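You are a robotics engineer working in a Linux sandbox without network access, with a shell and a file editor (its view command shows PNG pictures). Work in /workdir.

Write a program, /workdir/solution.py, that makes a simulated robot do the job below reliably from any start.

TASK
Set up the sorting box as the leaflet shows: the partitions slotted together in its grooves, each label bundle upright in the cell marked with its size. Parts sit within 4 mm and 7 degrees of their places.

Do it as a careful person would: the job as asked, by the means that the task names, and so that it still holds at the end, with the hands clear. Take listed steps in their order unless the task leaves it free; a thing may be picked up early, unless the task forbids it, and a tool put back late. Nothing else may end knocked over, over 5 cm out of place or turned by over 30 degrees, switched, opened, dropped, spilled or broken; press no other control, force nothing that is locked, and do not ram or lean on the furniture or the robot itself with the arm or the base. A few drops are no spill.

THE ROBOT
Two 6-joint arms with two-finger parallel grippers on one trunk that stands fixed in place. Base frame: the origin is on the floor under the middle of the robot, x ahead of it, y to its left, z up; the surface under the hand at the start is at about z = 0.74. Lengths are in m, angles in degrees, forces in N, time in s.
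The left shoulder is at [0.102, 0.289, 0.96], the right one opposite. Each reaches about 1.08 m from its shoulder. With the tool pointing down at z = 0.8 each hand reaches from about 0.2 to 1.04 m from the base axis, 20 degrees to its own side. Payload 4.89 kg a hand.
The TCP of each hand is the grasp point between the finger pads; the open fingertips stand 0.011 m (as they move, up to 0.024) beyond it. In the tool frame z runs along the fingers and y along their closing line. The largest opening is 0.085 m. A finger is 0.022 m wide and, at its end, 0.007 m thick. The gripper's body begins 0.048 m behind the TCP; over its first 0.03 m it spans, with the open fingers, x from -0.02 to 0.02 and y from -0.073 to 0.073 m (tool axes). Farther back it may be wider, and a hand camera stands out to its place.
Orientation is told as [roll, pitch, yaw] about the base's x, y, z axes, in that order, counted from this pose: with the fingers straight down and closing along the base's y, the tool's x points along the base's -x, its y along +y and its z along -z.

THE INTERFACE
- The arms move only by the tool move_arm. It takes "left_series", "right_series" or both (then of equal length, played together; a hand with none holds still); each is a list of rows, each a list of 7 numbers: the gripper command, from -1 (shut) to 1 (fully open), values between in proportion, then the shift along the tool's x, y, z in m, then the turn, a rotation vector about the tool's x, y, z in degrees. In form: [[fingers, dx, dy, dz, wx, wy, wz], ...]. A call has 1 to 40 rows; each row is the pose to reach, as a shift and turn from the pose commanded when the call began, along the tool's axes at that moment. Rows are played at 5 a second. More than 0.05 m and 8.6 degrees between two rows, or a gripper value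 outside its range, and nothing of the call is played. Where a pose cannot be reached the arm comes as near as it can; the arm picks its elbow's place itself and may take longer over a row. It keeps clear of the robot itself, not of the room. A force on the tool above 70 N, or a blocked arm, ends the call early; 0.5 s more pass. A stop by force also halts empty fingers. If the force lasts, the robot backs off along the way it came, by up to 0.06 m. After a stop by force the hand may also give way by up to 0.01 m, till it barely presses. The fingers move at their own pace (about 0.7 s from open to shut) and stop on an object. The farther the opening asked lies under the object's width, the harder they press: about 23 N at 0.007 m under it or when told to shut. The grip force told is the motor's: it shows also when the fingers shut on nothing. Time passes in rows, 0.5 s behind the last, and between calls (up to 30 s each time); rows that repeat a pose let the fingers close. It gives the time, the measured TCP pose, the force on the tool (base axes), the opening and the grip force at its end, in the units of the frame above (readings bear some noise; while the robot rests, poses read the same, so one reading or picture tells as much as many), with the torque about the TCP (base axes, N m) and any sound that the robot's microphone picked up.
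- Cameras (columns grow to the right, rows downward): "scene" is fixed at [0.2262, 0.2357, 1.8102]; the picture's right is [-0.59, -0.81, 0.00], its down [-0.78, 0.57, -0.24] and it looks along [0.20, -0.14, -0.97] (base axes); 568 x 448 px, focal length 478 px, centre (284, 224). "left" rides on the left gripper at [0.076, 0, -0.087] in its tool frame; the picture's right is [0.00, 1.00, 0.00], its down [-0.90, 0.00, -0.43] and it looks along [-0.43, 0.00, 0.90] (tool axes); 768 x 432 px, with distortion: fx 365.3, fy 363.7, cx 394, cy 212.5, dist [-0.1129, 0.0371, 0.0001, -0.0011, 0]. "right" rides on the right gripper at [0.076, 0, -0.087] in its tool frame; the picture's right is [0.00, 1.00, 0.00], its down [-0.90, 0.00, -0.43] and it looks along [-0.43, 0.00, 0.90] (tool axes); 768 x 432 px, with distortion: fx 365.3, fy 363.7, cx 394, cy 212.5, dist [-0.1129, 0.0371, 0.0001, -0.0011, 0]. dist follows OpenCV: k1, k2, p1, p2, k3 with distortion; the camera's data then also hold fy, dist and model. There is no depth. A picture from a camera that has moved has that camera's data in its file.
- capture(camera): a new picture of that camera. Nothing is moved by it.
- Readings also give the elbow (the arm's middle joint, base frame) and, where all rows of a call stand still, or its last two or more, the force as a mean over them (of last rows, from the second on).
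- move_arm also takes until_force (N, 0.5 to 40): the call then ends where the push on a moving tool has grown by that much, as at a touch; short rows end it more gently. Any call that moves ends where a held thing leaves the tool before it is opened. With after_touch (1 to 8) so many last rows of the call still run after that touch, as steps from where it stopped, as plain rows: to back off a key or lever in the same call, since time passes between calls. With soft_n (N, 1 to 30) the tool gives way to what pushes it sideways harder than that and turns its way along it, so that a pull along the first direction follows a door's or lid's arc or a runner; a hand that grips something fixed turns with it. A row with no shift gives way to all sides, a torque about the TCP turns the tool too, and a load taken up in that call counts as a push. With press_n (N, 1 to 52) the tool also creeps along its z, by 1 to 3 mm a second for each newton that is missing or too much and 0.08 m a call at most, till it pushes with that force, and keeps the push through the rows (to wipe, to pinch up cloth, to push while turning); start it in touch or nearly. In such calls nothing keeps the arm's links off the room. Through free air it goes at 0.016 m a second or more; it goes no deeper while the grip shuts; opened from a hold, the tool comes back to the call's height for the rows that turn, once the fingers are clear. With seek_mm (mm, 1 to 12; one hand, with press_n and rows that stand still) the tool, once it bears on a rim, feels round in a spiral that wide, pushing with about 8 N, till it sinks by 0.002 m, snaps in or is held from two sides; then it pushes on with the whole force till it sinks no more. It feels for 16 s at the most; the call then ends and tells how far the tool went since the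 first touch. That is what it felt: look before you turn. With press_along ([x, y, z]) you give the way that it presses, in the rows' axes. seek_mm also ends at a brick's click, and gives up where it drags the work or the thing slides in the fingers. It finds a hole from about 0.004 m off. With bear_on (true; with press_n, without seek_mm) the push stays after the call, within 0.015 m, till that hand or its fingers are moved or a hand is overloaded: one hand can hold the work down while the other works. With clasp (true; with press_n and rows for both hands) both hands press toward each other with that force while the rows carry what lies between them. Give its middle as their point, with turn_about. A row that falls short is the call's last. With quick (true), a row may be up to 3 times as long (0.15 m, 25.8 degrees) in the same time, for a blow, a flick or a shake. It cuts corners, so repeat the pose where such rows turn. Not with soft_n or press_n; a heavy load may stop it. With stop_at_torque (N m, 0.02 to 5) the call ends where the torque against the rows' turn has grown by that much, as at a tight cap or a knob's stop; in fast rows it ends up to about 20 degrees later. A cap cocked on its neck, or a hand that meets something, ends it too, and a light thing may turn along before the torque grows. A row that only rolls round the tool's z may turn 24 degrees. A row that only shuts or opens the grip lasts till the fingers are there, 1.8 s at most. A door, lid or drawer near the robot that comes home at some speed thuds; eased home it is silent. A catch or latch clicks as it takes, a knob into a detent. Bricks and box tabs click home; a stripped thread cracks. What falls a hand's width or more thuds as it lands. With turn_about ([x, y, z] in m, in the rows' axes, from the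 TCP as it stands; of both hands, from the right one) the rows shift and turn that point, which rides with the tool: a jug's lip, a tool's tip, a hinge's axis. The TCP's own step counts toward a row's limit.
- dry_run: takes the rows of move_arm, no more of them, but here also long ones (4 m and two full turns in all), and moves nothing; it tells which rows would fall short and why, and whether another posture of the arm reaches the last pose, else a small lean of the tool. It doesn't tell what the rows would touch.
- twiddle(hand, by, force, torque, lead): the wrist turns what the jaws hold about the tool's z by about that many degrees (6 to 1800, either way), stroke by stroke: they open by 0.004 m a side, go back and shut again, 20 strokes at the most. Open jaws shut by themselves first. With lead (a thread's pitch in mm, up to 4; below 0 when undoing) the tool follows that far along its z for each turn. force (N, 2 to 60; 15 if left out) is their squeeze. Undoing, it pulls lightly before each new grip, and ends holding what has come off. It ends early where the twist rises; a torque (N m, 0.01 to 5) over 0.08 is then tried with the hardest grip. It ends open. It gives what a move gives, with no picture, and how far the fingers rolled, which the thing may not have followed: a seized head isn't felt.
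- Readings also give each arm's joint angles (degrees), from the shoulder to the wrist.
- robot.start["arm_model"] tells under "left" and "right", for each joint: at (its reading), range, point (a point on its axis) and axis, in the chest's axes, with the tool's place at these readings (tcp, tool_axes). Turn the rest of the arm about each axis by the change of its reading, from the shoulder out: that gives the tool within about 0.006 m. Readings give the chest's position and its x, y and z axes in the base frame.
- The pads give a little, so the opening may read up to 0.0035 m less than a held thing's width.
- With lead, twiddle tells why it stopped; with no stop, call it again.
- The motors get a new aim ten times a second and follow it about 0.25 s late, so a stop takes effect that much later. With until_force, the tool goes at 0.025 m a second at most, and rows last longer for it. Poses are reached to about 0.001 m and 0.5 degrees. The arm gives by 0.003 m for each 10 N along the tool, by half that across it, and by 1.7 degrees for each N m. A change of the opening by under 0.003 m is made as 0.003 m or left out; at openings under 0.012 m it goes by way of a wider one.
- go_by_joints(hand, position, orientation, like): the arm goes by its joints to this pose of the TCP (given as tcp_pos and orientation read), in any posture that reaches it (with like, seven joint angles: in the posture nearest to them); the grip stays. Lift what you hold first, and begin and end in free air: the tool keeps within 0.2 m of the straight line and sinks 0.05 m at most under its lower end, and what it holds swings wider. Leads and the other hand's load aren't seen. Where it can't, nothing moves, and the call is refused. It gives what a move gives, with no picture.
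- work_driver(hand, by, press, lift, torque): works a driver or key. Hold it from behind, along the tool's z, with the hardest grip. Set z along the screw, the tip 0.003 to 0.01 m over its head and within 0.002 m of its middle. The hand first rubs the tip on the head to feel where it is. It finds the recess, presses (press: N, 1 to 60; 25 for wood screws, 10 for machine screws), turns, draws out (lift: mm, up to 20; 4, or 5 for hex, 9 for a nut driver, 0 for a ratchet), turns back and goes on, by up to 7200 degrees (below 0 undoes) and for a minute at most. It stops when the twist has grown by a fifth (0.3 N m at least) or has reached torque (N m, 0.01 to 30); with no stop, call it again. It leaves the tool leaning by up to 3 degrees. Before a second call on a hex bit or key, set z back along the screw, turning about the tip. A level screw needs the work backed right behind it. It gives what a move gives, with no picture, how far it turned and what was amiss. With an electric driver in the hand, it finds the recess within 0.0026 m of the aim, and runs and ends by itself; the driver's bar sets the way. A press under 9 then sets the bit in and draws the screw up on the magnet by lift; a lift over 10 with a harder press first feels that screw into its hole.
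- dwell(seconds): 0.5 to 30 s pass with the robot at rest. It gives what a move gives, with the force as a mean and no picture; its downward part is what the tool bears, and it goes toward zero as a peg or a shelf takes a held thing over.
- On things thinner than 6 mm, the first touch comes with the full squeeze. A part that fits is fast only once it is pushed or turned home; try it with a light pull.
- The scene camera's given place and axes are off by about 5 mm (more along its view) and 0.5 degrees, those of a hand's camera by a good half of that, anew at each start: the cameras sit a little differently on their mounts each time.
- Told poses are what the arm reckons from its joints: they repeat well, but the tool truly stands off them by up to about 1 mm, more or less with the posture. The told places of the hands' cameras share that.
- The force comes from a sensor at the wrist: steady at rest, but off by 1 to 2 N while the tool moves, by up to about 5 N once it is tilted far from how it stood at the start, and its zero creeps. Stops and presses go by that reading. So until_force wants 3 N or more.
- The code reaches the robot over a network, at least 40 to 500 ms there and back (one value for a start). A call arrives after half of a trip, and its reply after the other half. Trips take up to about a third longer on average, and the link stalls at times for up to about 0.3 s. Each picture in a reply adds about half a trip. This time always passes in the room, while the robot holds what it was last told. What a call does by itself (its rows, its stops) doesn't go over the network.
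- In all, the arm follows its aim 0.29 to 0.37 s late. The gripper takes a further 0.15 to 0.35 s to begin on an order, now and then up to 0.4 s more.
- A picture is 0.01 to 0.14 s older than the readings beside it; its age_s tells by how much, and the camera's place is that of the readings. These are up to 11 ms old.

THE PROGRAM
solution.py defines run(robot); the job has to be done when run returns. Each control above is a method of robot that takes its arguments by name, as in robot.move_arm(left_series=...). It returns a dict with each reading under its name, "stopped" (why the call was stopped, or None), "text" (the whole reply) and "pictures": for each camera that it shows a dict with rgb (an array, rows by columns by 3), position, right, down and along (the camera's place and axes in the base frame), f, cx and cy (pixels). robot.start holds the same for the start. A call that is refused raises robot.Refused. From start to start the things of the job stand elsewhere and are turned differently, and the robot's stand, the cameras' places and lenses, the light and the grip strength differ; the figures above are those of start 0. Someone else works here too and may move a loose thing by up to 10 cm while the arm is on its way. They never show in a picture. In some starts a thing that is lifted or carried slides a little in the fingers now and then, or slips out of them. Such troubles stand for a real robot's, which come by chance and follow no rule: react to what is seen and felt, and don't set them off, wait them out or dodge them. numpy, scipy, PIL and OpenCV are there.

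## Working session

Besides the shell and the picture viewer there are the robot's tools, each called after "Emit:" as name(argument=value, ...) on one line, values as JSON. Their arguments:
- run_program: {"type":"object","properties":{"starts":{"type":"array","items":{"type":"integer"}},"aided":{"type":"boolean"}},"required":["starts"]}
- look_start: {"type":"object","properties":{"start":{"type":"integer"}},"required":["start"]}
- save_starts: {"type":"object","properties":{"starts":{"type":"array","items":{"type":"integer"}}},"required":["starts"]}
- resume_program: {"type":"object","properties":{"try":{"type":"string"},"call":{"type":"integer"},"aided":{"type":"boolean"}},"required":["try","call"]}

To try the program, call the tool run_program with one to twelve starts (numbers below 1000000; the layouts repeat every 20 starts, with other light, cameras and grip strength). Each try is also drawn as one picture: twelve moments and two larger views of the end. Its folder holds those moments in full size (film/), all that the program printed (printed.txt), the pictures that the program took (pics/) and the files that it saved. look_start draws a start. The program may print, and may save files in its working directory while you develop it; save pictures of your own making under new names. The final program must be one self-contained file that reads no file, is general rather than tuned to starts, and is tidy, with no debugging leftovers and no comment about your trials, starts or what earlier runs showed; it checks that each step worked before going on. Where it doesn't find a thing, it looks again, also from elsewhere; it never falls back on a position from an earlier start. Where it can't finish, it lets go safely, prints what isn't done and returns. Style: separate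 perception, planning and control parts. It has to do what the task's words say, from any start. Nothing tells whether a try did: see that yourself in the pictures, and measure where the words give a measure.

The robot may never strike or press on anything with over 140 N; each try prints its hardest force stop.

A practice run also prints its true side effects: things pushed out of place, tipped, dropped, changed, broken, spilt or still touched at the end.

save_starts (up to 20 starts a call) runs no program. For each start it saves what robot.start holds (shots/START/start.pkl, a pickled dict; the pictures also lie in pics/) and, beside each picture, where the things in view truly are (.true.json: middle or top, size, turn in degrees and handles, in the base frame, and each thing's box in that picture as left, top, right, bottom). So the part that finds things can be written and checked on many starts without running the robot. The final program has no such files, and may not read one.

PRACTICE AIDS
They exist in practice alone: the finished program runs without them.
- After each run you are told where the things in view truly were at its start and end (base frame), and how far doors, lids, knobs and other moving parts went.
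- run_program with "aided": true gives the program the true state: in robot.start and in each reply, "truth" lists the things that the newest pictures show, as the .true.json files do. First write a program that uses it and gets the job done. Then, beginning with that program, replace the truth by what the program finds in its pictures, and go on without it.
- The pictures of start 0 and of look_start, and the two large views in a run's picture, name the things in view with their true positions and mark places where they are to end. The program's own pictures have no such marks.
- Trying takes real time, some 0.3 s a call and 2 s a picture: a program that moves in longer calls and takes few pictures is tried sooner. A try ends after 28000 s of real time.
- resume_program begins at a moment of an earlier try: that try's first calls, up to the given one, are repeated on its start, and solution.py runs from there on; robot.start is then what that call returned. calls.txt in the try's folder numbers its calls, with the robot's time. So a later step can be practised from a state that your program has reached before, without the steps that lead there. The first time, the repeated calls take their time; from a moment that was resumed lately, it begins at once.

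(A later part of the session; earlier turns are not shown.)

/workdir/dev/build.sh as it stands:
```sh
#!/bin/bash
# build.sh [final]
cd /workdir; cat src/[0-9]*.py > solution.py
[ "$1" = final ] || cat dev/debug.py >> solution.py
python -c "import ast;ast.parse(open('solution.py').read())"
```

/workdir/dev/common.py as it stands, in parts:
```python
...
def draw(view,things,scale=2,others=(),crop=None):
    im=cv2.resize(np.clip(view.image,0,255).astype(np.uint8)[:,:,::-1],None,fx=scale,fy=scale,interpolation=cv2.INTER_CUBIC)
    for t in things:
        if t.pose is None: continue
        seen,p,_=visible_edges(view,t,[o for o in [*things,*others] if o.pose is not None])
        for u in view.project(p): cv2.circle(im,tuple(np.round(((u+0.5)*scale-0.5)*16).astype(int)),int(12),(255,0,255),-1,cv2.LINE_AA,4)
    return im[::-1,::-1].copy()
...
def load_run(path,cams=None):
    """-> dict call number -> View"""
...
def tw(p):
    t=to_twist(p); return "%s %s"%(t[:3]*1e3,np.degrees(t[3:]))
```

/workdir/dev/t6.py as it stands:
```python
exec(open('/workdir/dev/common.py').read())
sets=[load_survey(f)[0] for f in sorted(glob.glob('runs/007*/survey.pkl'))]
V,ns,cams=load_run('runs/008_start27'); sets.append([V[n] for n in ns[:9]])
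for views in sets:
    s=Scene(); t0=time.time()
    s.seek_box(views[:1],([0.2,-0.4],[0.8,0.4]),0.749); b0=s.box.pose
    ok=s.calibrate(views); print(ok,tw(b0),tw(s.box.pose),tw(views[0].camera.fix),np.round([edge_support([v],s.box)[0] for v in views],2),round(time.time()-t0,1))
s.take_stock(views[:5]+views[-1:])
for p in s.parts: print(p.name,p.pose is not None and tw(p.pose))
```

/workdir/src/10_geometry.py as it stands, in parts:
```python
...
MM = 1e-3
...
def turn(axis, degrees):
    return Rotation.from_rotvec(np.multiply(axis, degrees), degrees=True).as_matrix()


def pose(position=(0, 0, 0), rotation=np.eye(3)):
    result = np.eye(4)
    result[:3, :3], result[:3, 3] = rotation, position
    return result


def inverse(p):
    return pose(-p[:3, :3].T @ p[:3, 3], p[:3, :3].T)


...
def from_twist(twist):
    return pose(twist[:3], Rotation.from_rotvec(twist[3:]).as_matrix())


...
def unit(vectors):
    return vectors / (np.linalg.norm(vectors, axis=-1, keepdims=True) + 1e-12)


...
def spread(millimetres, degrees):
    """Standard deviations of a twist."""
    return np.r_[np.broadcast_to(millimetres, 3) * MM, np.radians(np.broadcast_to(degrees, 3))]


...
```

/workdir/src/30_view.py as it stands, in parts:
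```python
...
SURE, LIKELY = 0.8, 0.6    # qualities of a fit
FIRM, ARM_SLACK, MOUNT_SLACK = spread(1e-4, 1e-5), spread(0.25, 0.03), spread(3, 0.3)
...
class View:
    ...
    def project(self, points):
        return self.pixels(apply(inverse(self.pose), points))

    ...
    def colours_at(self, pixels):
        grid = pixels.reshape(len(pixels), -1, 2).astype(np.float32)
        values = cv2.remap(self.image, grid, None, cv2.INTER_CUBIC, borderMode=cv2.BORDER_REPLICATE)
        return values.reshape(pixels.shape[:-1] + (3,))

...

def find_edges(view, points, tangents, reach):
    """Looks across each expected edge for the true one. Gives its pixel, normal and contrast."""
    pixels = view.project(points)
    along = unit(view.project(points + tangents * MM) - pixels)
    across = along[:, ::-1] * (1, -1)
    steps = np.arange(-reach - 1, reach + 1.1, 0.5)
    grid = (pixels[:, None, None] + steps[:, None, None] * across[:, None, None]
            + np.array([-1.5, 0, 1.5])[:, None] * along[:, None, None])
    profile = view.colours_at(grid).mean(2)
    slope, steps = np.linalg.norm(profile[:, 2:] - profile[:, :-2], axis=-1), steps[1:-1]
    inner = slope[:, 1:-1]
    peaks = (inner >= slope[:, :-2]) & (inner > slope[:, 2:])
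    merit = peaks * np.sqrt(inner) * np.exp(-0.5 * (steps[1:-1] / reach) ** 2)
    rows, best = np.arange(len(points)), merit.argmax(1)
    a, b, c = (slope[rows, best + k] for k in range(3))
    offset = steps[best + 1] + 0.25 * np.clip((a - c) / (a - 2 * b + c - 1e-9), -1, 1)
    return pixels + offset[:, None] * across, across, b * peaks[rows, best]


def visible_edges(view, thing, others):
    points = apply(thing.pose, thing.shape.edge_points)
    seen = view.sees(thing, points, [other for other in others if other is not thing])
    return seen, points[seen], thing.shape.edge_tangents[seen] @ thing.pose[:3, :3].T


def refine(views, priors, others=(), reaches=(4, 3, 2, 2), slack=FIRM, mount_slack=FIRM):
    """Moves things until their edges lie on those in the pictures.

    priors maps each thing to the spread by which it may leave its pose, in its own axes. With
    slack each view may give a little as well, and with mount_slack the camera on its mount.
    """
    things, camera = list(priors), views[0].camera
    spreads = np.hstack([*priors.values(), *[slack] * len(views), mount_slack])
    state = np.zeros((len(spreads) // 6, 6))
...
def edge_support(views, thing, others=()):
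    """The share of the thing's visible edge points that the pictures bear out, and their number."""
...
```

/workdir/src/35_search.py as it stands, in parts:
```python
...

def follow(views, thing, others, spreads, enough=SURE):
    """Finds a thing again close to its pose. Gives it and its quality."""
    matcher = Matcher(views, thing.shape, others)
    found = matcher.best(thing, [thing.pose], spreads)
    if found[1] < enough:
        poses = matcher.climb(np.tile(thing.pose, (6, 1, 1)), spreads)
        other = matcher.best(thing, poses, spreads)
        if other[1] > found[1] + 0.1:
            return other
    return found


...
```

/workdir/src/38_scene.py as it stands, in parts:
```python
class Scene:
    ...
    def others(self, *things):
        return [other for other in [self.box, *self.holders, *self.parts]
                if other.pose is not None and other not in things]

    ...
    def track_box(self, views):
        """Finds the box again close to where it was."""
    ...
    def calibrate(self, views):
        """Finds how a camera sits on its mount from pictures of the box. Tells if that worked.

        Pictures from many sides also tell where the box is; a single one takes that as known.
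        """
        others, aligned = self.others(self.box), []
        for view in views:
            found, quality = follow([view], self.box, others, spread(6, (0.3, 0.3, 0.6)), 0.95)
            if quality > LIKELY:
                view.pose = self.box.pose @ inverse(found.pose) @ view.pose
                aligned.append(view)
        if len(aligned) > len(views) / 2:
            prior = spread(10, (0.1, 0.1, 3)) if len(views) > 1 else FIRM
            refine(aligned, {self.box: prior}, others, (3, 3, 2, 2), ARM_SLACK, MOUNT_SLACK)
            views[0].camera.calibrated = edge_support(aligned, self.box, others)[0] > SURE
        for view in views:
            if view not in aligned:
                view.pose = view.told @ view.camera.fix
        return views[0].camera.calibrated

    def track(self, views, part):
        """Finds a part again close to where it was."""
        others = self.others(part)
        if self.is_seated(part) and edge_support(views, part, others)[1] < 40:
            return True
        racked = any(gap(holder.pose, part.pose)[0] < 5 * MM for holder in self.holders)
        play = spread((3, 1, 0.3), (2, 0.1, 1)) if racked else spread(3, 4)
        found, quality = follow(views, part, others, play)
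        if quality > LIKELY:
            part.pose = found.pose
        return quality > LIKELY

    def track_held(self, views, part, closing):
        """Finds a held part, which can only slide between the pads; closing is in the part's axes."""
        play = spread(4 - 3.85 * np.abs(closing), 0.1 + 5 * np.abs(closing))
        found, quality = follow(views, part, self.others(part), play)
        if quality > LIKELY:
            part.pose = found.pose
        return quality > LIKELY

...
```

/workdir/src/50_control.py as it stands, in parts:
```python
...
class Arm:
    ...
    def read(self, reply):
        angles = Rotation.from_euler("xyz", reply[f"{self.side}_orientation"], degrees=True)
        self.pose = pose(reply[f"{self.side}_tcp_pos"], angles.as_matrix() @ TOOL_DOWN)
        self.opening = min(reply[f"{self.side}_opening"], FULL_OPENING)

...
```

```bash
cd /workdir && python - <<'E'
p='/workdir/src/30_view.py'; t=open(p).read()
t=t.replace('''def find_edges(view, points, tangents, reach):
    """Looks across each expected edge for the true one. Gives its pixel, normal and contrast."""
    pixels = view.project(points)
    along = unit(view.project(points + tangents * MM) - pixels)
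    across = along[:, ::-1] * (1, -1)
''','''def edge_pixels(view, points, tangents):
    """Where edges are expected in the picture, with the directions along and across them."""
    pixels = view.project(points)
    along = unit(view.project(points + tangents * MM) - pixels)
    return pixels, along, along[:, ::-1] * (1, -1)


def find_edges(view, points, tangents, reach):
    """Looks across each expected edge for the true one. Gives its pixel, normal and contrast."""
    pixels, along, across = edge_pixels(view, points, tangents)
''')
t=t.replace('''def refine(views''','''def align(view, thing, others):
    """Turns a view that may be many pixels off, so that a thing's edges fall on strong ones."""
    pixels, _, across = edge_pixels(view, *visible_edges(view, thing, others)[1:])
    if len(pixels):
        shifts = np.array(list(itertools.product(np.arange(-24, 25, 1.5), repeat=2)))
        moved = pixels + shifts[:, None]
        contrast = np.linalg.norm(view.colours_at(moved + across) - view.colours_at(moved - across), axis=-1)
        x, y = shifts[np.minimum(contrast, 25).mean(1).argmax()] / view.focal
        view.pose = view.pose @ from_twist(np.array([0, 0, 0, y, -x, 0]))


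def refine(views''')
open(p,'w').write(t)
p='/workdir/src/38_scene.py'; t=open(p).read()
a=t.index('        others, aligned = '); b=t.index('    def track(self')
t=t[:a]+'''        others = self.others(self.box)
        for view in views:
            align(view, self.box, others)
        prior = spread(10, (0.05, 0.05, 3)) if len(views) > 1 else FIRM
        refine(views, {self.box: prior}, others, (4, 4, 3, 2, 2), ARM_SLACK, MOUNT_SLACK)
        views[0].camera.calibrated = edge_support(views, self.box, others)[0] > 0.75
        return views[0].camera.calibrated

'''+t[b:]
open(p,'w').write(t)
p='/workdir/src/35_search.py'; t=open(p).read()
t=t.replace("def follow(views, thing, others, spreads, enough=SURE):","def follow(views, thing, others, spreads):").replace("    if found[1] < enough:\n        poses","    if found[1] < SURE:\n        poses")
open(p,'w').write(t)
E
cat >> dev/t6.py <<'E'
cams['left'].calibrated=True
for r in ('runs/009_start27',):
    V,ns,_=load_run(r,cams); lv,rv=V[ns[-2]],V[ns[-1]]
    part=s.parts[0]; hold=inverse(pose(Z*0.0444,turn(Y,180))); part.pose=lv.tool@hold
    print(s.track_box([lv]),s.calibrate([rv]),tw(rv.camera.fix),edge_support([rv],s.box,s.others(s.box)))
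    print(s.track_box([lv,rv]),s.track_held([lv,rv],part,Y),tw(inverse(lv.tool@hold)@part.pose),[edge_support([v],part,s.others(part)) for v in (lv,rv)])
    a=draw(lv,[s.box,part],3,s.others(part,s.box)); b=draw(rv,[s.box,part],4,s.others(part,s.box))
    cv2.imwrite('tmp/o.png',np.hstack([a[350:1250,750:1550],b[350:1250,1050:1950]]))
E
python dev/t6.py
```

```text
True [533.5    2.19 748.19] [  0.19  -0.14 -89.98] [530.42   3.73 749.83] [  0.09  -0.19 -89.98] [ 0.81 -3.15 -1.27] [-0.    0.05 -0.01] [0.96 0.98 1.   0.98 1.   0.99 1.   1.   0.95] 1.3
True [426.46 -94.02 747.27] [ -0.15   0.06 -90.23] [429.53 -95.21 749.47] [ -0.03   0.07 -90.  ] [-1.71  1.77 -3.7 ] [-0.11  0.11 -0.27] [0.97 0.99 0.95 1.   0.99 1.   0.99 1.   0.98] 1.3
True [432.08   3.34 747.37] [  0.04  -0.1  -89.69] [429.23   4.37 749.56] [  0.06  -0.06 -89.96] [ 0.28 -1.88 -4.32] [0.12 0.04 0.21] [0.95 0.99 1.   0.99 1.   0.99 0.98 0.99 0.96] 1.3
True [481.77 100.73 748.79] [  0.07   0.08 -89.82] [481.08 104.42 748.81] [  0.03   0.   -89.92] [ 1.38 -0.06  1.65] [0.07 0.29 0.08] [0.9  0.98 0.94 0.98 0.99 0.99 0.94 1.   0.94] 1.2
True [433.49   4.24 748.18] [  0.05  -0.03 -89.8 ] [430.99   5.29 748.68] [  0.03  -0.07 -89.99] [ 0.63 -2.9  -1.21] [-0.04 -0.01  0.11] [0.92 0.99 0.96 1.   1.   0.99 0.99 1.   0.95] 1.2
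True [430.87   4.19 749.14] [  0.16  -0.11 -90.13] [430.07   5.81 748.74] [  0.09  -0.02 -90.01] [ 2.09 -0.42  1.33] [ 0.06 -0.04 -0.14] [0.96 0.99 1.   0.99 1.   1.   1.   1.   0.97] 1.2
True [486.43  52.42 747.  ] [ -0.11  -0.04 -90.22] [481.61  54.36 748.05] [ -0.04  -0.07 -90.08] [-0.47 -4.73 -3.8 ] [ 0.01  0.23 -0.14] [0.98 0.96 0.95 0.99 1.   0.99 0.96 0.91 0.96] 1.4
long partition [557.17 217.68 747.84] [-0.12 -0.1  89.94]
left cross partition [481.73 217.39 748.54] [-0.09  0.01 89.93]
right cross partition [406.53 217.78 748.1 ] [ 0.26 -0.07 90.04]
bundle S [346.2  -43.57 771.65] [ 0.01  0.2  88.87]
bundle M [573.69 -96.86 772.11] [ -0.64  -0.3  110.96]
bundle L [401.32 -75.68 771.87] [-0.31 -0.03 53.02]
bundle XL [354.72 178.77 771.67] [ -0.18  -0.12 118.91]
bundle XXL [367.55  94.53 771.8 ] [-0.   -0.05 46.38]
bundle XXXL [558.03  62.17 771.96] [ -1.08  -0.62 100.96]
True True [-1.71 -1.58  3.32] [ 0.19  0.23 -0.24] (np.float64(0.8134831460674158), 445)
True True [-0.37  0.54 -2.7 ] [-0.13  0.28 -0.24] [(np.float64(0.8113207547169812), 106), (np.float64(0.8343558282208589), 163)]
```

View /workdir/tmp/o.png

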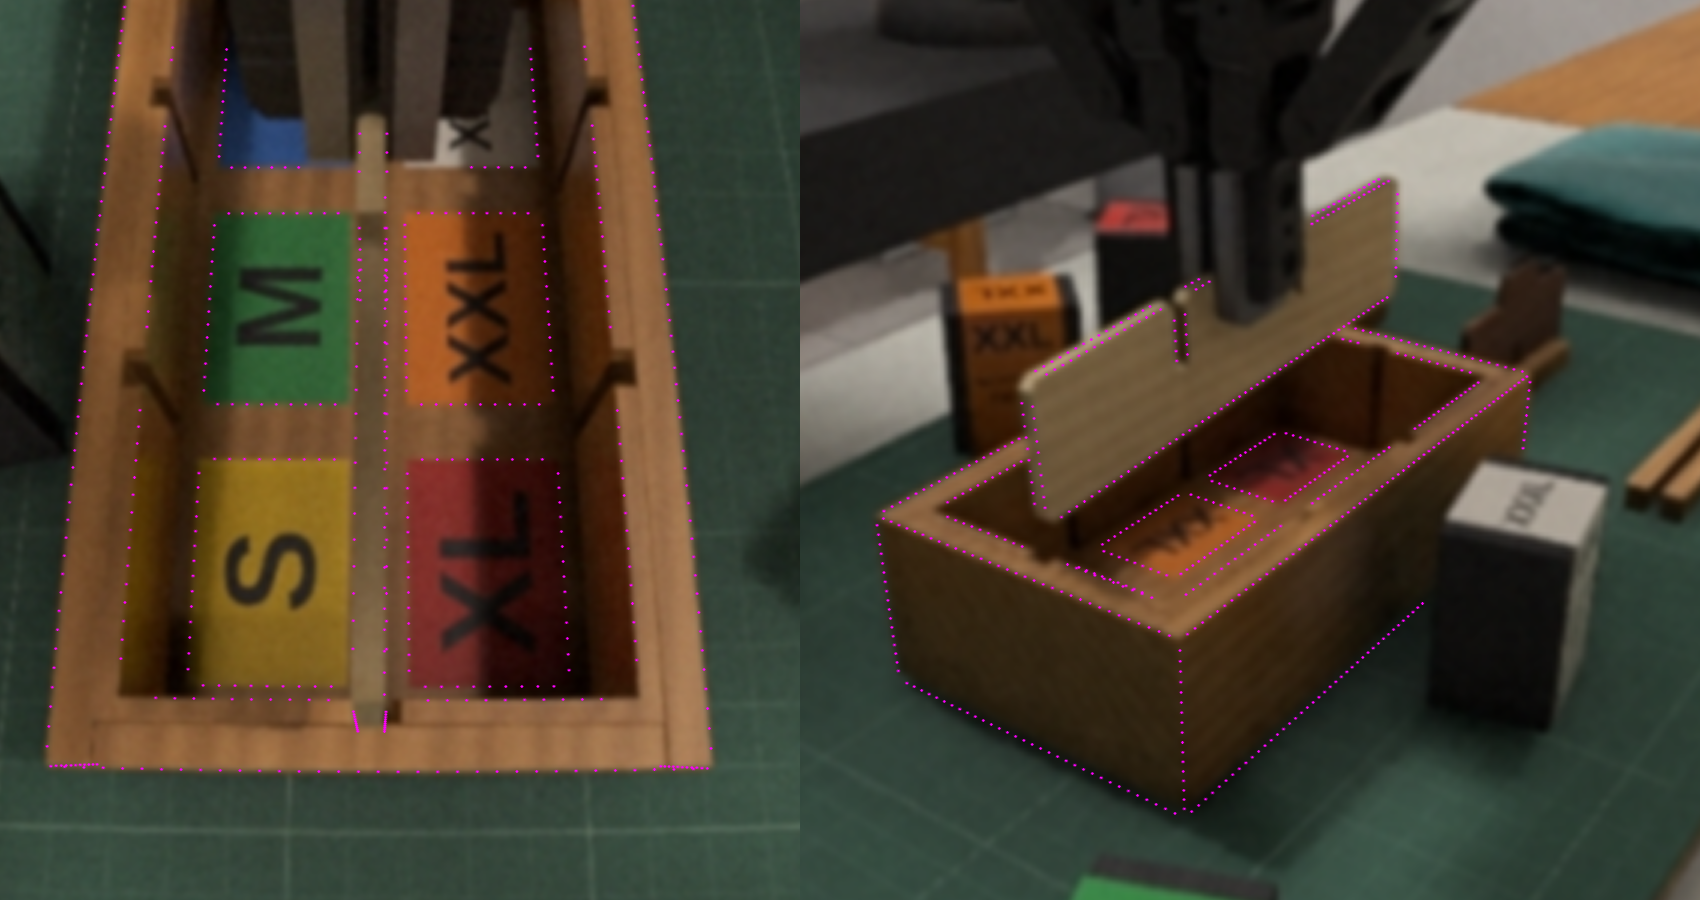

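```bash
cd /workdir && dev/build.sh
```

```text
(no output)
```

Emit:
run_program(starts=[27])

```text
start 27: the program ran to its end; ended at 594 s after 251 calls; force stops 0; side effects: none; picture: runs/010_start27/film.png
truly, at the start (base frame, m): long partition middle [0.555, 0.218, 0.766], turned -90.0 degrees; cross partition middle [0.48, 0.218, 0.77], turned -90.0 degrees; cross partition middle [0.405, 0.218, 0.77], turned -90.0 degrees; label bundle middle [0.345, -0.043, 0.773], turned -91.0 degrees; label bundle middle [0.572, -0.096, 0.773], turned 111.0 degrees; label bundle middle [0.4, -0.075, 0.773], turned 53.0 degrees; label bundle middle [0.353, 0.179, 0.773], turned -61.0 degrees; label bundle middle [0.366, 0.095, 0.773], turned -133.0 degrees; label bundle middle [0.556, 0.063, 0.773], turned 101.0 degrees; folded teal t-shirt middle [0.485, 0.436, 0.77], turned -89.0 degrees; sorting box middle [0.48, 0.055, 0.772], turned -90.0 degrees; sorting box leaflet middle [0.76, 0.036, 0.873], turned -98.0 degrees; folded teal t-shirt middle [0.491, 0.441, 0.75], turned -91.0 degrees; sorting board middle [0.475, 0.06, 0.749], turned -90.0 degrees; red t-shirt middle [0.635, -0.328, 0.767], its own corners (two of the hem, then the upper outer ends) [[0.724, -0.308, 0.746], [0.654, -0.249, 0.759], [0.58, -0.24, 0.755], [0.67, -0.429, 0.745]], the middle of its top edge [0.528, -0.295, 0.758], 24% lying open; shirt tray middle [0.52, -0.335, 0.76], turned -90.0 degrees
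truly, at the end (base frame, m): long partition middle [0.482, 0.055, 0.778], turned 90.0 degrees; cross partition middle [0.482, 0.03, 0.782], turned 180.0 degrees; cross partition middle [0.483, 0.078, 0.782], turned 180.0 degrees; label bundle middle [0.502, 0.102, 0.785], turned -90.0 degrees; label bundle middle [0.502, 0.054, 0.785], turned 90.0 degrees; label bundle middle [0.501, 0.006, 0.785], turned 90.0 degrees; label bundle middle [0.465, 0.101, 0.785], turned -89.0 degrees; label bundle middle [0.464, 0.054, 0.785], turned 89.0 degrees; label bundle middle [0.463, 0.007, 0.785], turned 89.0 degrees; sorting box middle [0.482, 0.055, 0.772], turned -90.0 degrees; sorting board middle [0.475, 0.06, 0.749], turned -90.0 degrees; sorting box leaflet middle [0.76, 0.036, 0.873], turned -98.0 degrees; yellow t-shirt middle [0.41, -0.327, 0.766], its own corners (two of the hem, then the upper outer ends) [[0.466, -0.282, 0.76], [0.463, -0.314, 0.745], [0.407, -0.299, 0.745], [0.464, -0.431, 0.745]], the middle of its top edge [0.376, -0.343, 0.748], 23% lying open; shirt tray middle [0.52, -0.335, 0.76], turned -90.0 degrees; red t-shirt middle [0.635, -0.328, 0.767], its own corners (two of the hem, then the upper outer ends) [[0.724, -0.308, 0.746], [0.654, -0.249, 0.759], [0.58, -0.24, 0.755], [0.67, -0.429, 0.745]], the middle of its top edge [0.528, -0.295, 0.758], 24% lying open; label feeder middle [0.626, -0.585, 0.777], turned -90.0 degrees
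calls 251 pics 85 cpu 50
```

```bash
cd /workdir && d=$(ls -d runs/*_start27 | tail -1); grep -v capture $d/log.txt | cut -c1-170 | sed -n '42,130p'
```

```text
  89.2      #30 r rows 20 at [ 608.  -123.8  930.9] off [ 0.2 -0.6 -0.4] [ 0.2 -0.2  0. ] op 85.0 F [-0.9  0.6  1.4] j7 -126  
  94.4      #31 l rows 21 at [487.6  58.  888. ] off [ 0.2 -0.5  0.4] [-0.2  0.1  0.2] op 2.7 F [-0.1  0.6  0. ] j7 -47  
  96.4      #32 l rows 5 at [480.9  41.8 863.4] off [ 0.2 -0.6  0.7] [-0.4 -0.1 -0.1] op 2.7 F [-0.7  0.2  0.7] j7 -61  
  98.6      #33 l rows 6 feel at [480.9  41.7 851.5] off [ 0.1 -0.6  0.6] [-0.4 -0.1 -0.1] op 2.7 F [-0.4  0.3  0.4] j7 -61  
  98.6    follow box q1.02 [-0.3  0.1  0.1] [ 0.  0. -0.]
  98.6   calibrate True fix [-1.5 -0.8  4. ] [ 0.2  0.2 -0.1] box [481.7  54.5 748.4] [ -0.1  -0.2 -90.1] (np.float64(0.8239277652370203), 443)
  98.6    follow box q0.86 [-0. -0.  0.] [ 0.  0. -0.]
  98.6    follow long partition q1.00 [ 0.9  1.  -5.8] [-0.3 -3.5 -0.3]
  98.6   held vs seat True [-0.6  0.5 41.5] [ 0.1 -0.6 -0.2]
 103.0      #36 l rows 5 feel at [480.6  39.9 856.7] off [0.5 0.1 0.4] [0.1 0.1 0.2] op 2.7 F [-0.1  0.4 -0.2] j7 -59  
 103.0    follow box q0.86 [ 0. -0. -0.] [-0.  0.  0.]
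 103.0    follow long partition q0.94 [0.9 0.2 0.3] [-0.1 -0.1  0.2]
 103.0   held vs seat True [-1.2  0.2 47.9] [-0.2  3.2 -0. ]
 109.2      #39 l rows 17 feel at [480.3  40.2 836.3] off [0.1 0.1 0.3] [-0.   0.2  0.1] op 2.7 F [-0.1  0.6  0.2] j7 -60  
 109.2    follow box q0.85 [0.3 0.1 0. ] [ 0.  0. -0.]
 109.2    follow long partition q0.96 [0.1 0.  0.2] [-0.  -0.1  0.2]
 109.2   held vs seat True [ 0.8  0.1 26.9] [-0.   0.   0.1]
 109.2   release height 0.0
 114.3      #42 l rows 12 feel at [480.6  40.7 809.5] off [-0.2  0.4 -1.1] [ 0.1 -0.2 -0.1] op 2.7 F [-0.9  0.6  2.8] j7 -60  
 114.3 > let_go
 116.4      #43 l rows 5 at [480.5  40.8 808.3] off [-0.1  0.2  0.2] [ 0.1  0.3 -0.1] op 12.9 F [-0.5  0.3  0.4] j7 -60  
 118.6      #44 l rows 6 at [480.3  39.1 842.7] off [0.3 0.3 0.8] [ 0.1  0.2 -0.1] op 12.9 F [-0.1  0.2 -0.7] j7 -60  
 120.4      #45 l rows 4 at [479.9  39.3 888.3] off [ 0.5 -0.2  0.2] [ 0.1  0.2 -0.1] op 12.9 F [-0.1  0.  -0.3] j7 -60  
 120.4  < let_go None
 120.4  < insert True
 120.4    follow box q0.87 [0.2 0.1 0.1] [ 0. -0. -0.]
 120.4    follow long partition q0.84 [-0.1  0.2  0. ] [-0.1 -0.2  0. ]
 120.4   track long partition True seated True [-0.1  0.2  0. ] [-0.1 -0.2  0. ]
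 120.4  < install None
 120.4 > install left cross partition
 127.2      #48 r rows 20 at [ 500.  -500.4 1150.3] off [ 0.1 -0.4 -0.3] [ 0.  -0.1  0.1] op 85.0 F [-0.1  0.2  0.4] j7 -48  
 127.2   grasp left cross partition ('[ 0.   0.  59.4] [  0. 180.   0.]', 0.003, 0.023, 0)
 127.2 > look_closely left cross partition
 132.2      #49 l rows 16 at [406.7 217.8 888.3] off [-0.   0.1  0.2] [ 0.1 -0.3  0.3] op 85.0 F [-0.1 -0.1 -0.2] j7 21  
 136.5      #51 l rows 14 at [406.6 217.7 888.3] off [-0.   0.1  0.2] [ 0.  -0.1  0.4] op 85.0 F [-0.4  0.2  0.4] j7 101  
 136.5    follow left cross partition q0.88 [-0.1 -0.4  0.2] [-0.   0.  -0.1]
 136.5   track left cross partition True seated False [  75.3 -139.3  -11.1] [ -0.2  -0.3 -89.8]
 136.5  < look_closely True
 136.5   grasp left cross partition ('[ 0.   0.  59.4] [  0. 180.   0.]', 0.003, 0.023, 0)
 136.5 > pick left cross partition
 140.4      #53 l rows 6 at [407.6 217.6 843.2] off [-0.1 -0.5  0. ] [ 0.  -0.   0.3] op 22.8 F [-0.2 -0.3  0.3] j7 100  
 143.6      #54 l rows 11 feel at [406.8 217.5 808.3] off [ 0.   0.3 -0.1] [ 0.  -0.   0.3] op 22.8 F [-0.5 -0.2  0.1] j7 101  
 145.9      #55 l rows 5 at [406.6 217.5 808.3] off [ 0.   0.4 -0. ] [-0.1 -0.  -0.3] op 2.7 F [-1.4 -0.1  0.2] j7 101  
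 148.3      #56 l rows 7 at [407.1 217.8 827.8] off [-0.3 -0.1  0.5] [ 0.  -0.  -0.2] op 2.7 F [-0.1  0.3 -0.3] j7 101  
 150.4      #57 l rows 6 at [406.8 217.6 888.3] off [-0.   0.2  0.2] [ 0.  -0.  -0.2] op 2.7 F [-0.5 -0.2 -0.9] j7 101  
 150.4  < pick True
 150.4 > insert left cross partition
 155.5      #58 r rows 20 at [ 607.6 -123.6  931. ] off [-0.4 -0.3  0. ] [0.  0.1 0. ] op 85.0 F [-0.4  0.   1.6] j7 -126  
 160.0      #59 l rows 17 at [486.6  78.8 879.3] off [0.3 0.4 0.2] [0. 0. 0.] op 2.7 F [-0.7  0.3  0.1] j7 23  
 162.2      #60 l rows 6 feel at [487.2  78.6 867.1] off [-0.3  0.2  0.3] [-0.2  0.   0. ] op 2.7 F [-0.6 -0.3  0.1] j7 23  
 162.2    follow box q0.82 [-0.1  0.1  0. ] [0. 0. 0.]
 162.2    follow left cross partition q0.87 [ 1.2 -0.1 -0.2] [-0.   0.2  0. ]
 162.2   held vs seat True [ 0.1  0.2 47.3] [0.2 6.4 0. ]
 168.2      #63 l rows 18 feel at [481.7  78.8 847.4] off [-0.1  0.3 -0.4] [ 0.  -0.1 -0. ] op 2.7 F [-0.3  0.1  0.1] j7 24  
 168.2    follow box q0.78 [-0.6  1.2  0. ] [ 0.   0.  -0.6]
 168.2    follow left cross partition q0.83 [-0.2  0.2 -0.1] [-0.1  1.1 -0. ]
 168.2   held vs seat True [-0.1  0.  27.2] [-0.1  1.1  0.6]
 168.2   release height 0.0
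 173.1      #66 l rows 12 feel at [481.4  78.7 820.7] off [-0.7  0.1 -1.6] [0.  0.2 0.1] op 2.7 F [-0.5  0.8  5.3] j7 24  
 173.1 > let_go
 175.7      #67 l rows 5 at [481.3  78.7 820.8] off [-0.5  0.1 -1.4] [0.  0.1 0.1] op 12.9 F [-0.2  0.3  0.4] j7 24  
 177.9      #68 l rows 6 at [480.2  78.7 854. ] off [-0.1 -0.   0.6] [0.  0.  0.1] op 12.9 F [ 0.   0.3 -0.5] j7 24  
 179.4      #69 l rows 3 at [479.9  78.5 888.4] off [ 0.2 -0.2  0.1] [0.  0.  0.1] op 12.9 F [-0.5 -0.2 -0.1] j7 24  
 179.4  < let_go None
 179.4  < insert True
 179.4    follow box q0.83 [0.3 0.3 0.1] [ 0.  -0.  -0.1]
 179.4    follow left cross partition q0.84 [ 0.2 -0.4 -0.2] [-0.3  0.1 -0.1]
 179.4   track left cross partition True seated True [ 0.2 -0.4 -0.2] [-0.3  0.1 -0.1]
 179.4  < install None
 179.4 > install right cross partition
 185.8      #72 r rows 20 at [ 499.7 -499.9 1150.2] off [ 0.2  0.2 -0.2] [-0.1  0.  -0.2] op 85.0 F [-0.4  0.5  0.4] j7 -48  
 185.8   grasp right cross partition ('[ 0.   0.  59.4] [  0. 180.   0.]', 0.003, 0.023, 0)
 185.8 > look_closely right cross partition
 188.9      #73 l rows 7 at [481.5 217.1 888.2] off [ 0.2 -0.3  0.4] [-0.1 -0.1  0.1] op 84.7 F [-0.1 -0.5  0. ] j7 19  
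 193.2      #75 l rows 14 at [481.7 217.1 888.3] off [ 0.3 -0.   0.3] [-0.1 -0.1  0.2] op 85.0 F [-0.3  0.2  0. ] j7 99  
 193.2    follow right cross partition q0.99 [ 0.4 -0.6  0.3] [-0.5  0.  -0.1]
 193.2   track right cross partition True seated False [   3.2 -187.6  -11.1] [ -0.6   0.2 -89.3]
 193.2  < look_closely True
 193.2   grasp right cross partition ('[ 0.   0.  59.4] [  0. 180.   0.]', 0.003, 0.023, 0)
 193.2 > pick right cross partition
 196.9      #77 l rows 6 at [480.8 218.  843.5] off [-0.3  0.5 -0.2] [ 0.1 -0.1  0.1] op 22.8 F [-0.1  0.1 -0.1] j7 99  
 200.1      #78 l rows 11 feel at [481.8 217.8 807.7] off [-0.1 -0.1  0.6] [ 0.2 -0.1  0.1] op 22.8 F [-0.3 -0.1  0.1] j7 99  
 202.5      #79 l rows 5 at [481.5 217.8 807.8] off [-0.1  0.2  0.4] [-0.  -0.1  0.1] op 3.1 F [-1.8 -0.1  0.2] j7 99  
 204.1      #80 l rows 7 at [481.5 217.2 825.6] off [0.6 0.2 2.5] [ 0.2 -0.1  0.1] op 0.0 F [-0.5  0.  -0.2] j7 99 stopped in row 5 (left hand): the held thing left the t
 206.3      #81 l rows 6 at [481.7 217.2 888.8] off [-0.  -0.2 -0.2] [0. 0. 0.] op 0.0 F [-0.4 -0.1 -0.7] j7 99  
 206.3  < pick False
 207.9      #82 r rows 3 at [ 499.7 -500.  1150.1] off [ 0.3  0.1 -0.1] [-0.1  0.  -0.2] op 85.0 F [-0.1  0.3  0.6] j7 -48  
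 207.9   grasp right cross partition ('[ 0.   0.  59.4] [  0. 180.   0.]', 0.003, 0.023, 0)
 207.9 > look_closely right cross partition
```

```bash
cd /workdir && cat > dev/lg.sh <<'E'
#!/bin/bash
# condensed log: lg.sh dir [from_time] [to_time]
awk -v a=${2:-0} -v b=${3:-99999} '$1>=a && $1<=b' $1/log.txt | grep -E "stopped|search|held vs|track|grasp|rest|release|< (pick|insert|look)|> (inst|survey|set_)|calib|thud" | grep -v "look_closely True" | sed -E 's/ +/ /g; s/\[ /[/g; s/ \]/]/g; s/ partition//; s/bundle //' | uniq | cut -c1-${W:-150}
E
chmod +x dev/lg.sh; dev/lg.sh runs/010_start27 204
```

```text
 204.1 #80 l rows 7 at [481.5 217.2 825.6] off [0.6 0.2 2.5] [0.2 -0.1 0.1] op 0.0 F [-0.5 0. -0.2] j7 99 stopped in row 5 (left hand): the held thing
 206.3 < pick False
 207.9 grasp right cross ('[0. 0. 59.4] [0. 180. 0.]', 0.003, 0.023, 0)
 215.5 track right cross True seated False [2.8 -187.4 -11.] [-0.8 0.4 -89.5]
 215.5 grasp right cross ('[0. 0. 59.4] [0. 180. 0.]', 0.003, 0.023, 0)
 228.3 < pick True
 240.0 held vs seat True [0.2 -0.1 47.7] [-0.2 6.1 0.1]
 246.1 held vs seat True [-0. 0.2 26.8] [0.1 0.4 -0.4]
 246.1 release height 0.5
 257.0 < insert True
 257.0 track right cross True seated True [0.2 -0.3 0.1] [-0.1 -0.2 -0.2]
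 257.0 > install S
 263.5 grasp S ('[0. 0. 34.7] [180. -0. 0.]', np.float64(0.03), np.float64(0.05), 0.0)
 270.9 track S True seated False [-147. 153.8 -12.8] [-0. -0.2 -0.5]
 270.9 grasp S ('[0. 0. 34.7] [180. -0. 0.]', np.float64(0.03), np.float64(0.05), 0.0)
 283.8 < pick True
 294.0 held vs seat True [-0.2 -0.6 54.8] [-0.2 -0.3 -0.1]
 299.9 held vs seat True [0.1 -0.6 27.6] [-0.2 0.2 -0.1]
 299.9 release height 0.0
 311.6 < insert True
 311.6 track S True seated True [-0.4 -0.6 -0.2] [0.2 -0.3 -0.4]
 311.6 > install M
 318.1 grasp M ('[0. 0. 34.7] [180. -0. 0.]', np.float64(0.03), np.float64(0.05), 0.0)
 327.3 track M True seated False [-149.8 -73.7 -12.7] [-0.5 -0.2 21.7]
 327.3 grasp M ('[0. 0. 34.7] [180. -0. 0.]', np.float64(0.03), np.float64(0.05), 0.0)
 341.0 < pick True
 351.0 held vs seat True [0.8 -0.4 53.5] [-0.2 -0.5 0.1]
 356.6 held vs seat True [-0.3 -0.2 27.7] [-0.2 0.3 0.]
 356.6 release height 0.0
 367.7 < insert True
 367.7 track M True seated True [-0.5 -0.9 -0.1] [-0. -0.4 -0.2]
 367.7 > install L
 374.2 grasp L ('[0. 0. 34.7] [180. -0. 0.]', np.float64(0.03), np.float64(0.05), 0.0)
 381.1 track L True seated False [-82.4 98.9 -12.5] [-0.4 -0.1 -36.3]
 381.1 grasp L ('[0. 0. 34.7] [180. -0. 0.]', np.float64(0.03), np.float64(0.05), 0.0)
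 393.9 < pick True
 403.7 held vs seat True [-0.1 -0. 54.6] [-0.1 -0.8 0.3]
 409.8 held vs seat True [0.2 -0.6 28.] [-0.1 0.4 0.2]
 409.8 release height 0.0
 414.6 #172 l rows 12 feel at [500.7 7.3 819.3] off [0.4 0.1 -1.4] [-0.1 -0.3 -0.2] op 29.9 F [-0.5 -0.2 1.2] j7 -60 stopped in row 12 (left hand): th
 420.8 < insert True
 420.8 track L True seated True [-0.5 -0.6 -0.1] [0. -0.4 0.2]
 420.8 > install XL
 427.2 grasp XL ('[0. 0. 34.7] [180. -0. 0.]', np.float64(0.03), np.float64(0.05), 0.0)
 436.6 track XL True seated False [75.4 111.5 -11.2] [-0.5 -0.2 30.2]
 436.6 grasp XL ('[0. 0. 34.7] [180. -0. 0.]', np.float64(0.03), np.float64(0.05), 0.0)
 450.4 < pick True
 460.4 held vs seat True [1.1 -0.8 54.7] [0.2 -0.6 -0.]
 466.3 held vs seat True [0.5 -0.5 28.3] [-0.4 -0.3 -0.]
 466.3 release height 13.5
 476.6 < insert True
 476.6 track XL True seated True [-1.3 -0.6 -0.1] [0.3 -0.3 0.8]
 476.6 > install XXL
 483.1 grasp XXL ('[0. 0. 34.7] [0. 180. 0.]', np.float64(0.03), np.float64(0.05), 0.0)
 491.4 track XXL True seated False [39.5 97.9 -11.8] [-0.2 0. -42.8]
 491.4 grasp XXL ('[0. 0. 34.7] [0. 180. 0.]', np.float64(0.03), np.float64(0.05), 0.0)
 505.1 < pick True
 518.9 held vs seat True [-2. -0.5 54.7] [0. 1. -0.1]
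 524.8 held vs seat True [0.5 0.4 28.5] [-0. -0.1 -0.1]
 524.8 release height 14.0
 535.5 < insert True
 535.5 track XXL True seated True [0.9 0.1 -0.1] [-0.1 0.5 -1.1]
 535.5 > install XXXL
 541.9 grasp XXXL ('[0. 0. 33.4] [127.3 127.3 0.]', np.float64(0.042), np.float64(0.062), 2.0)
 548.4 track XXXL True seated False [57.1 -91.9 -11.7] [0.6 -0.4 11.3]
 548.4 grasp XXXL ('[0. 0. 33.4] [127.3 127.3 0.]', np.float64(0.042), np.float64(0.062), 2.0)
 562.2 < pick True
 571.5 held vs seat True [-0.4 0.2 53.6] [-0.8 0. 0.3]
 577.3 held vs seat True [-0.2 0.1 28.] [-0.3 0.1 -0.1]
 577.3 release height 12.5
 587.9 < insert True
 587.9 track XXXL True seated True [-0.2 0.6 -0.] [-0.1 0.1 -0.3]
```

View /workdir/runs/010_start27/film.png

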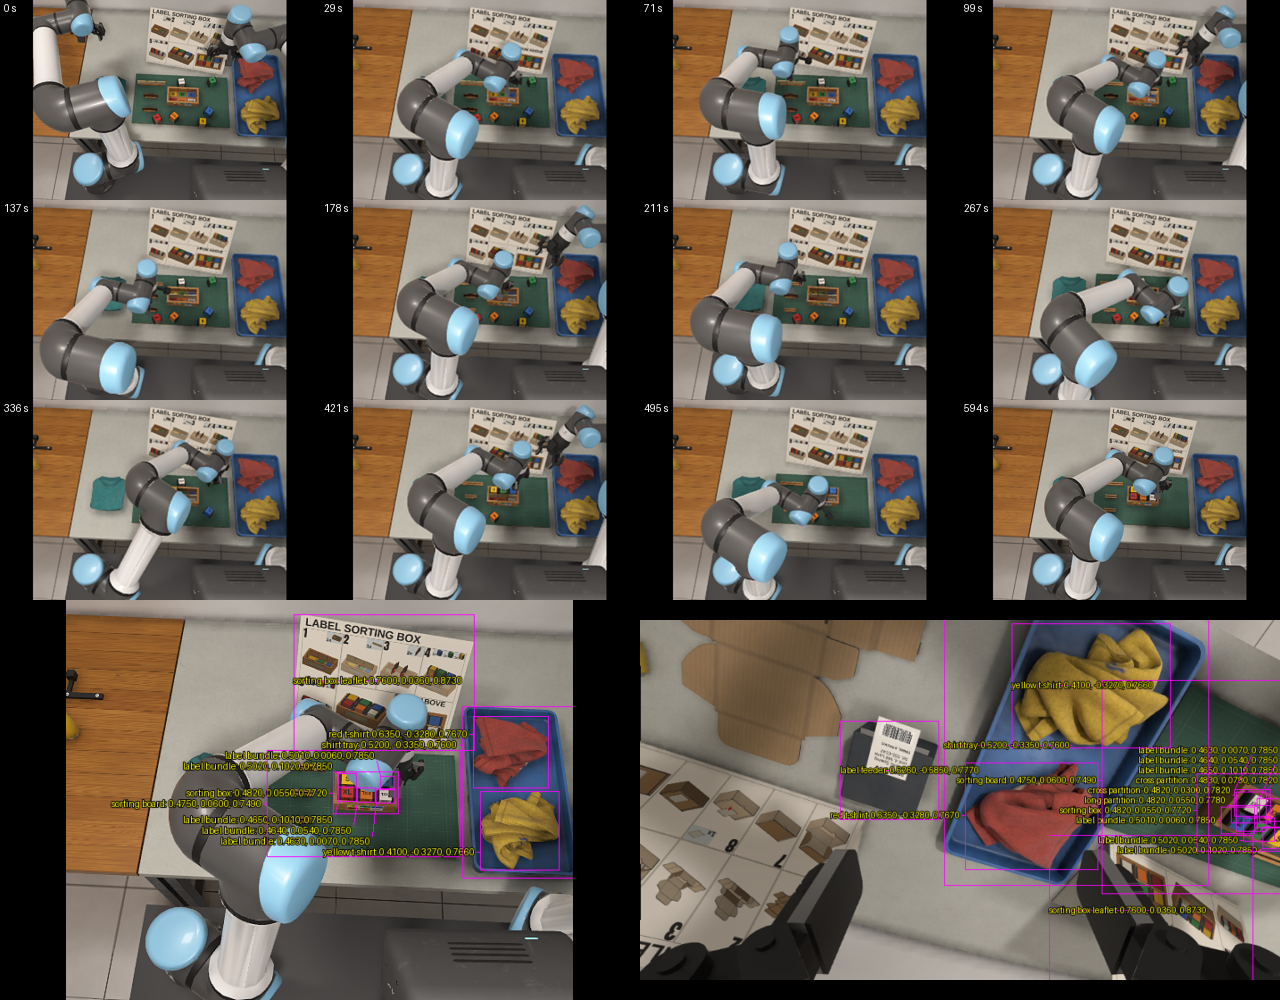

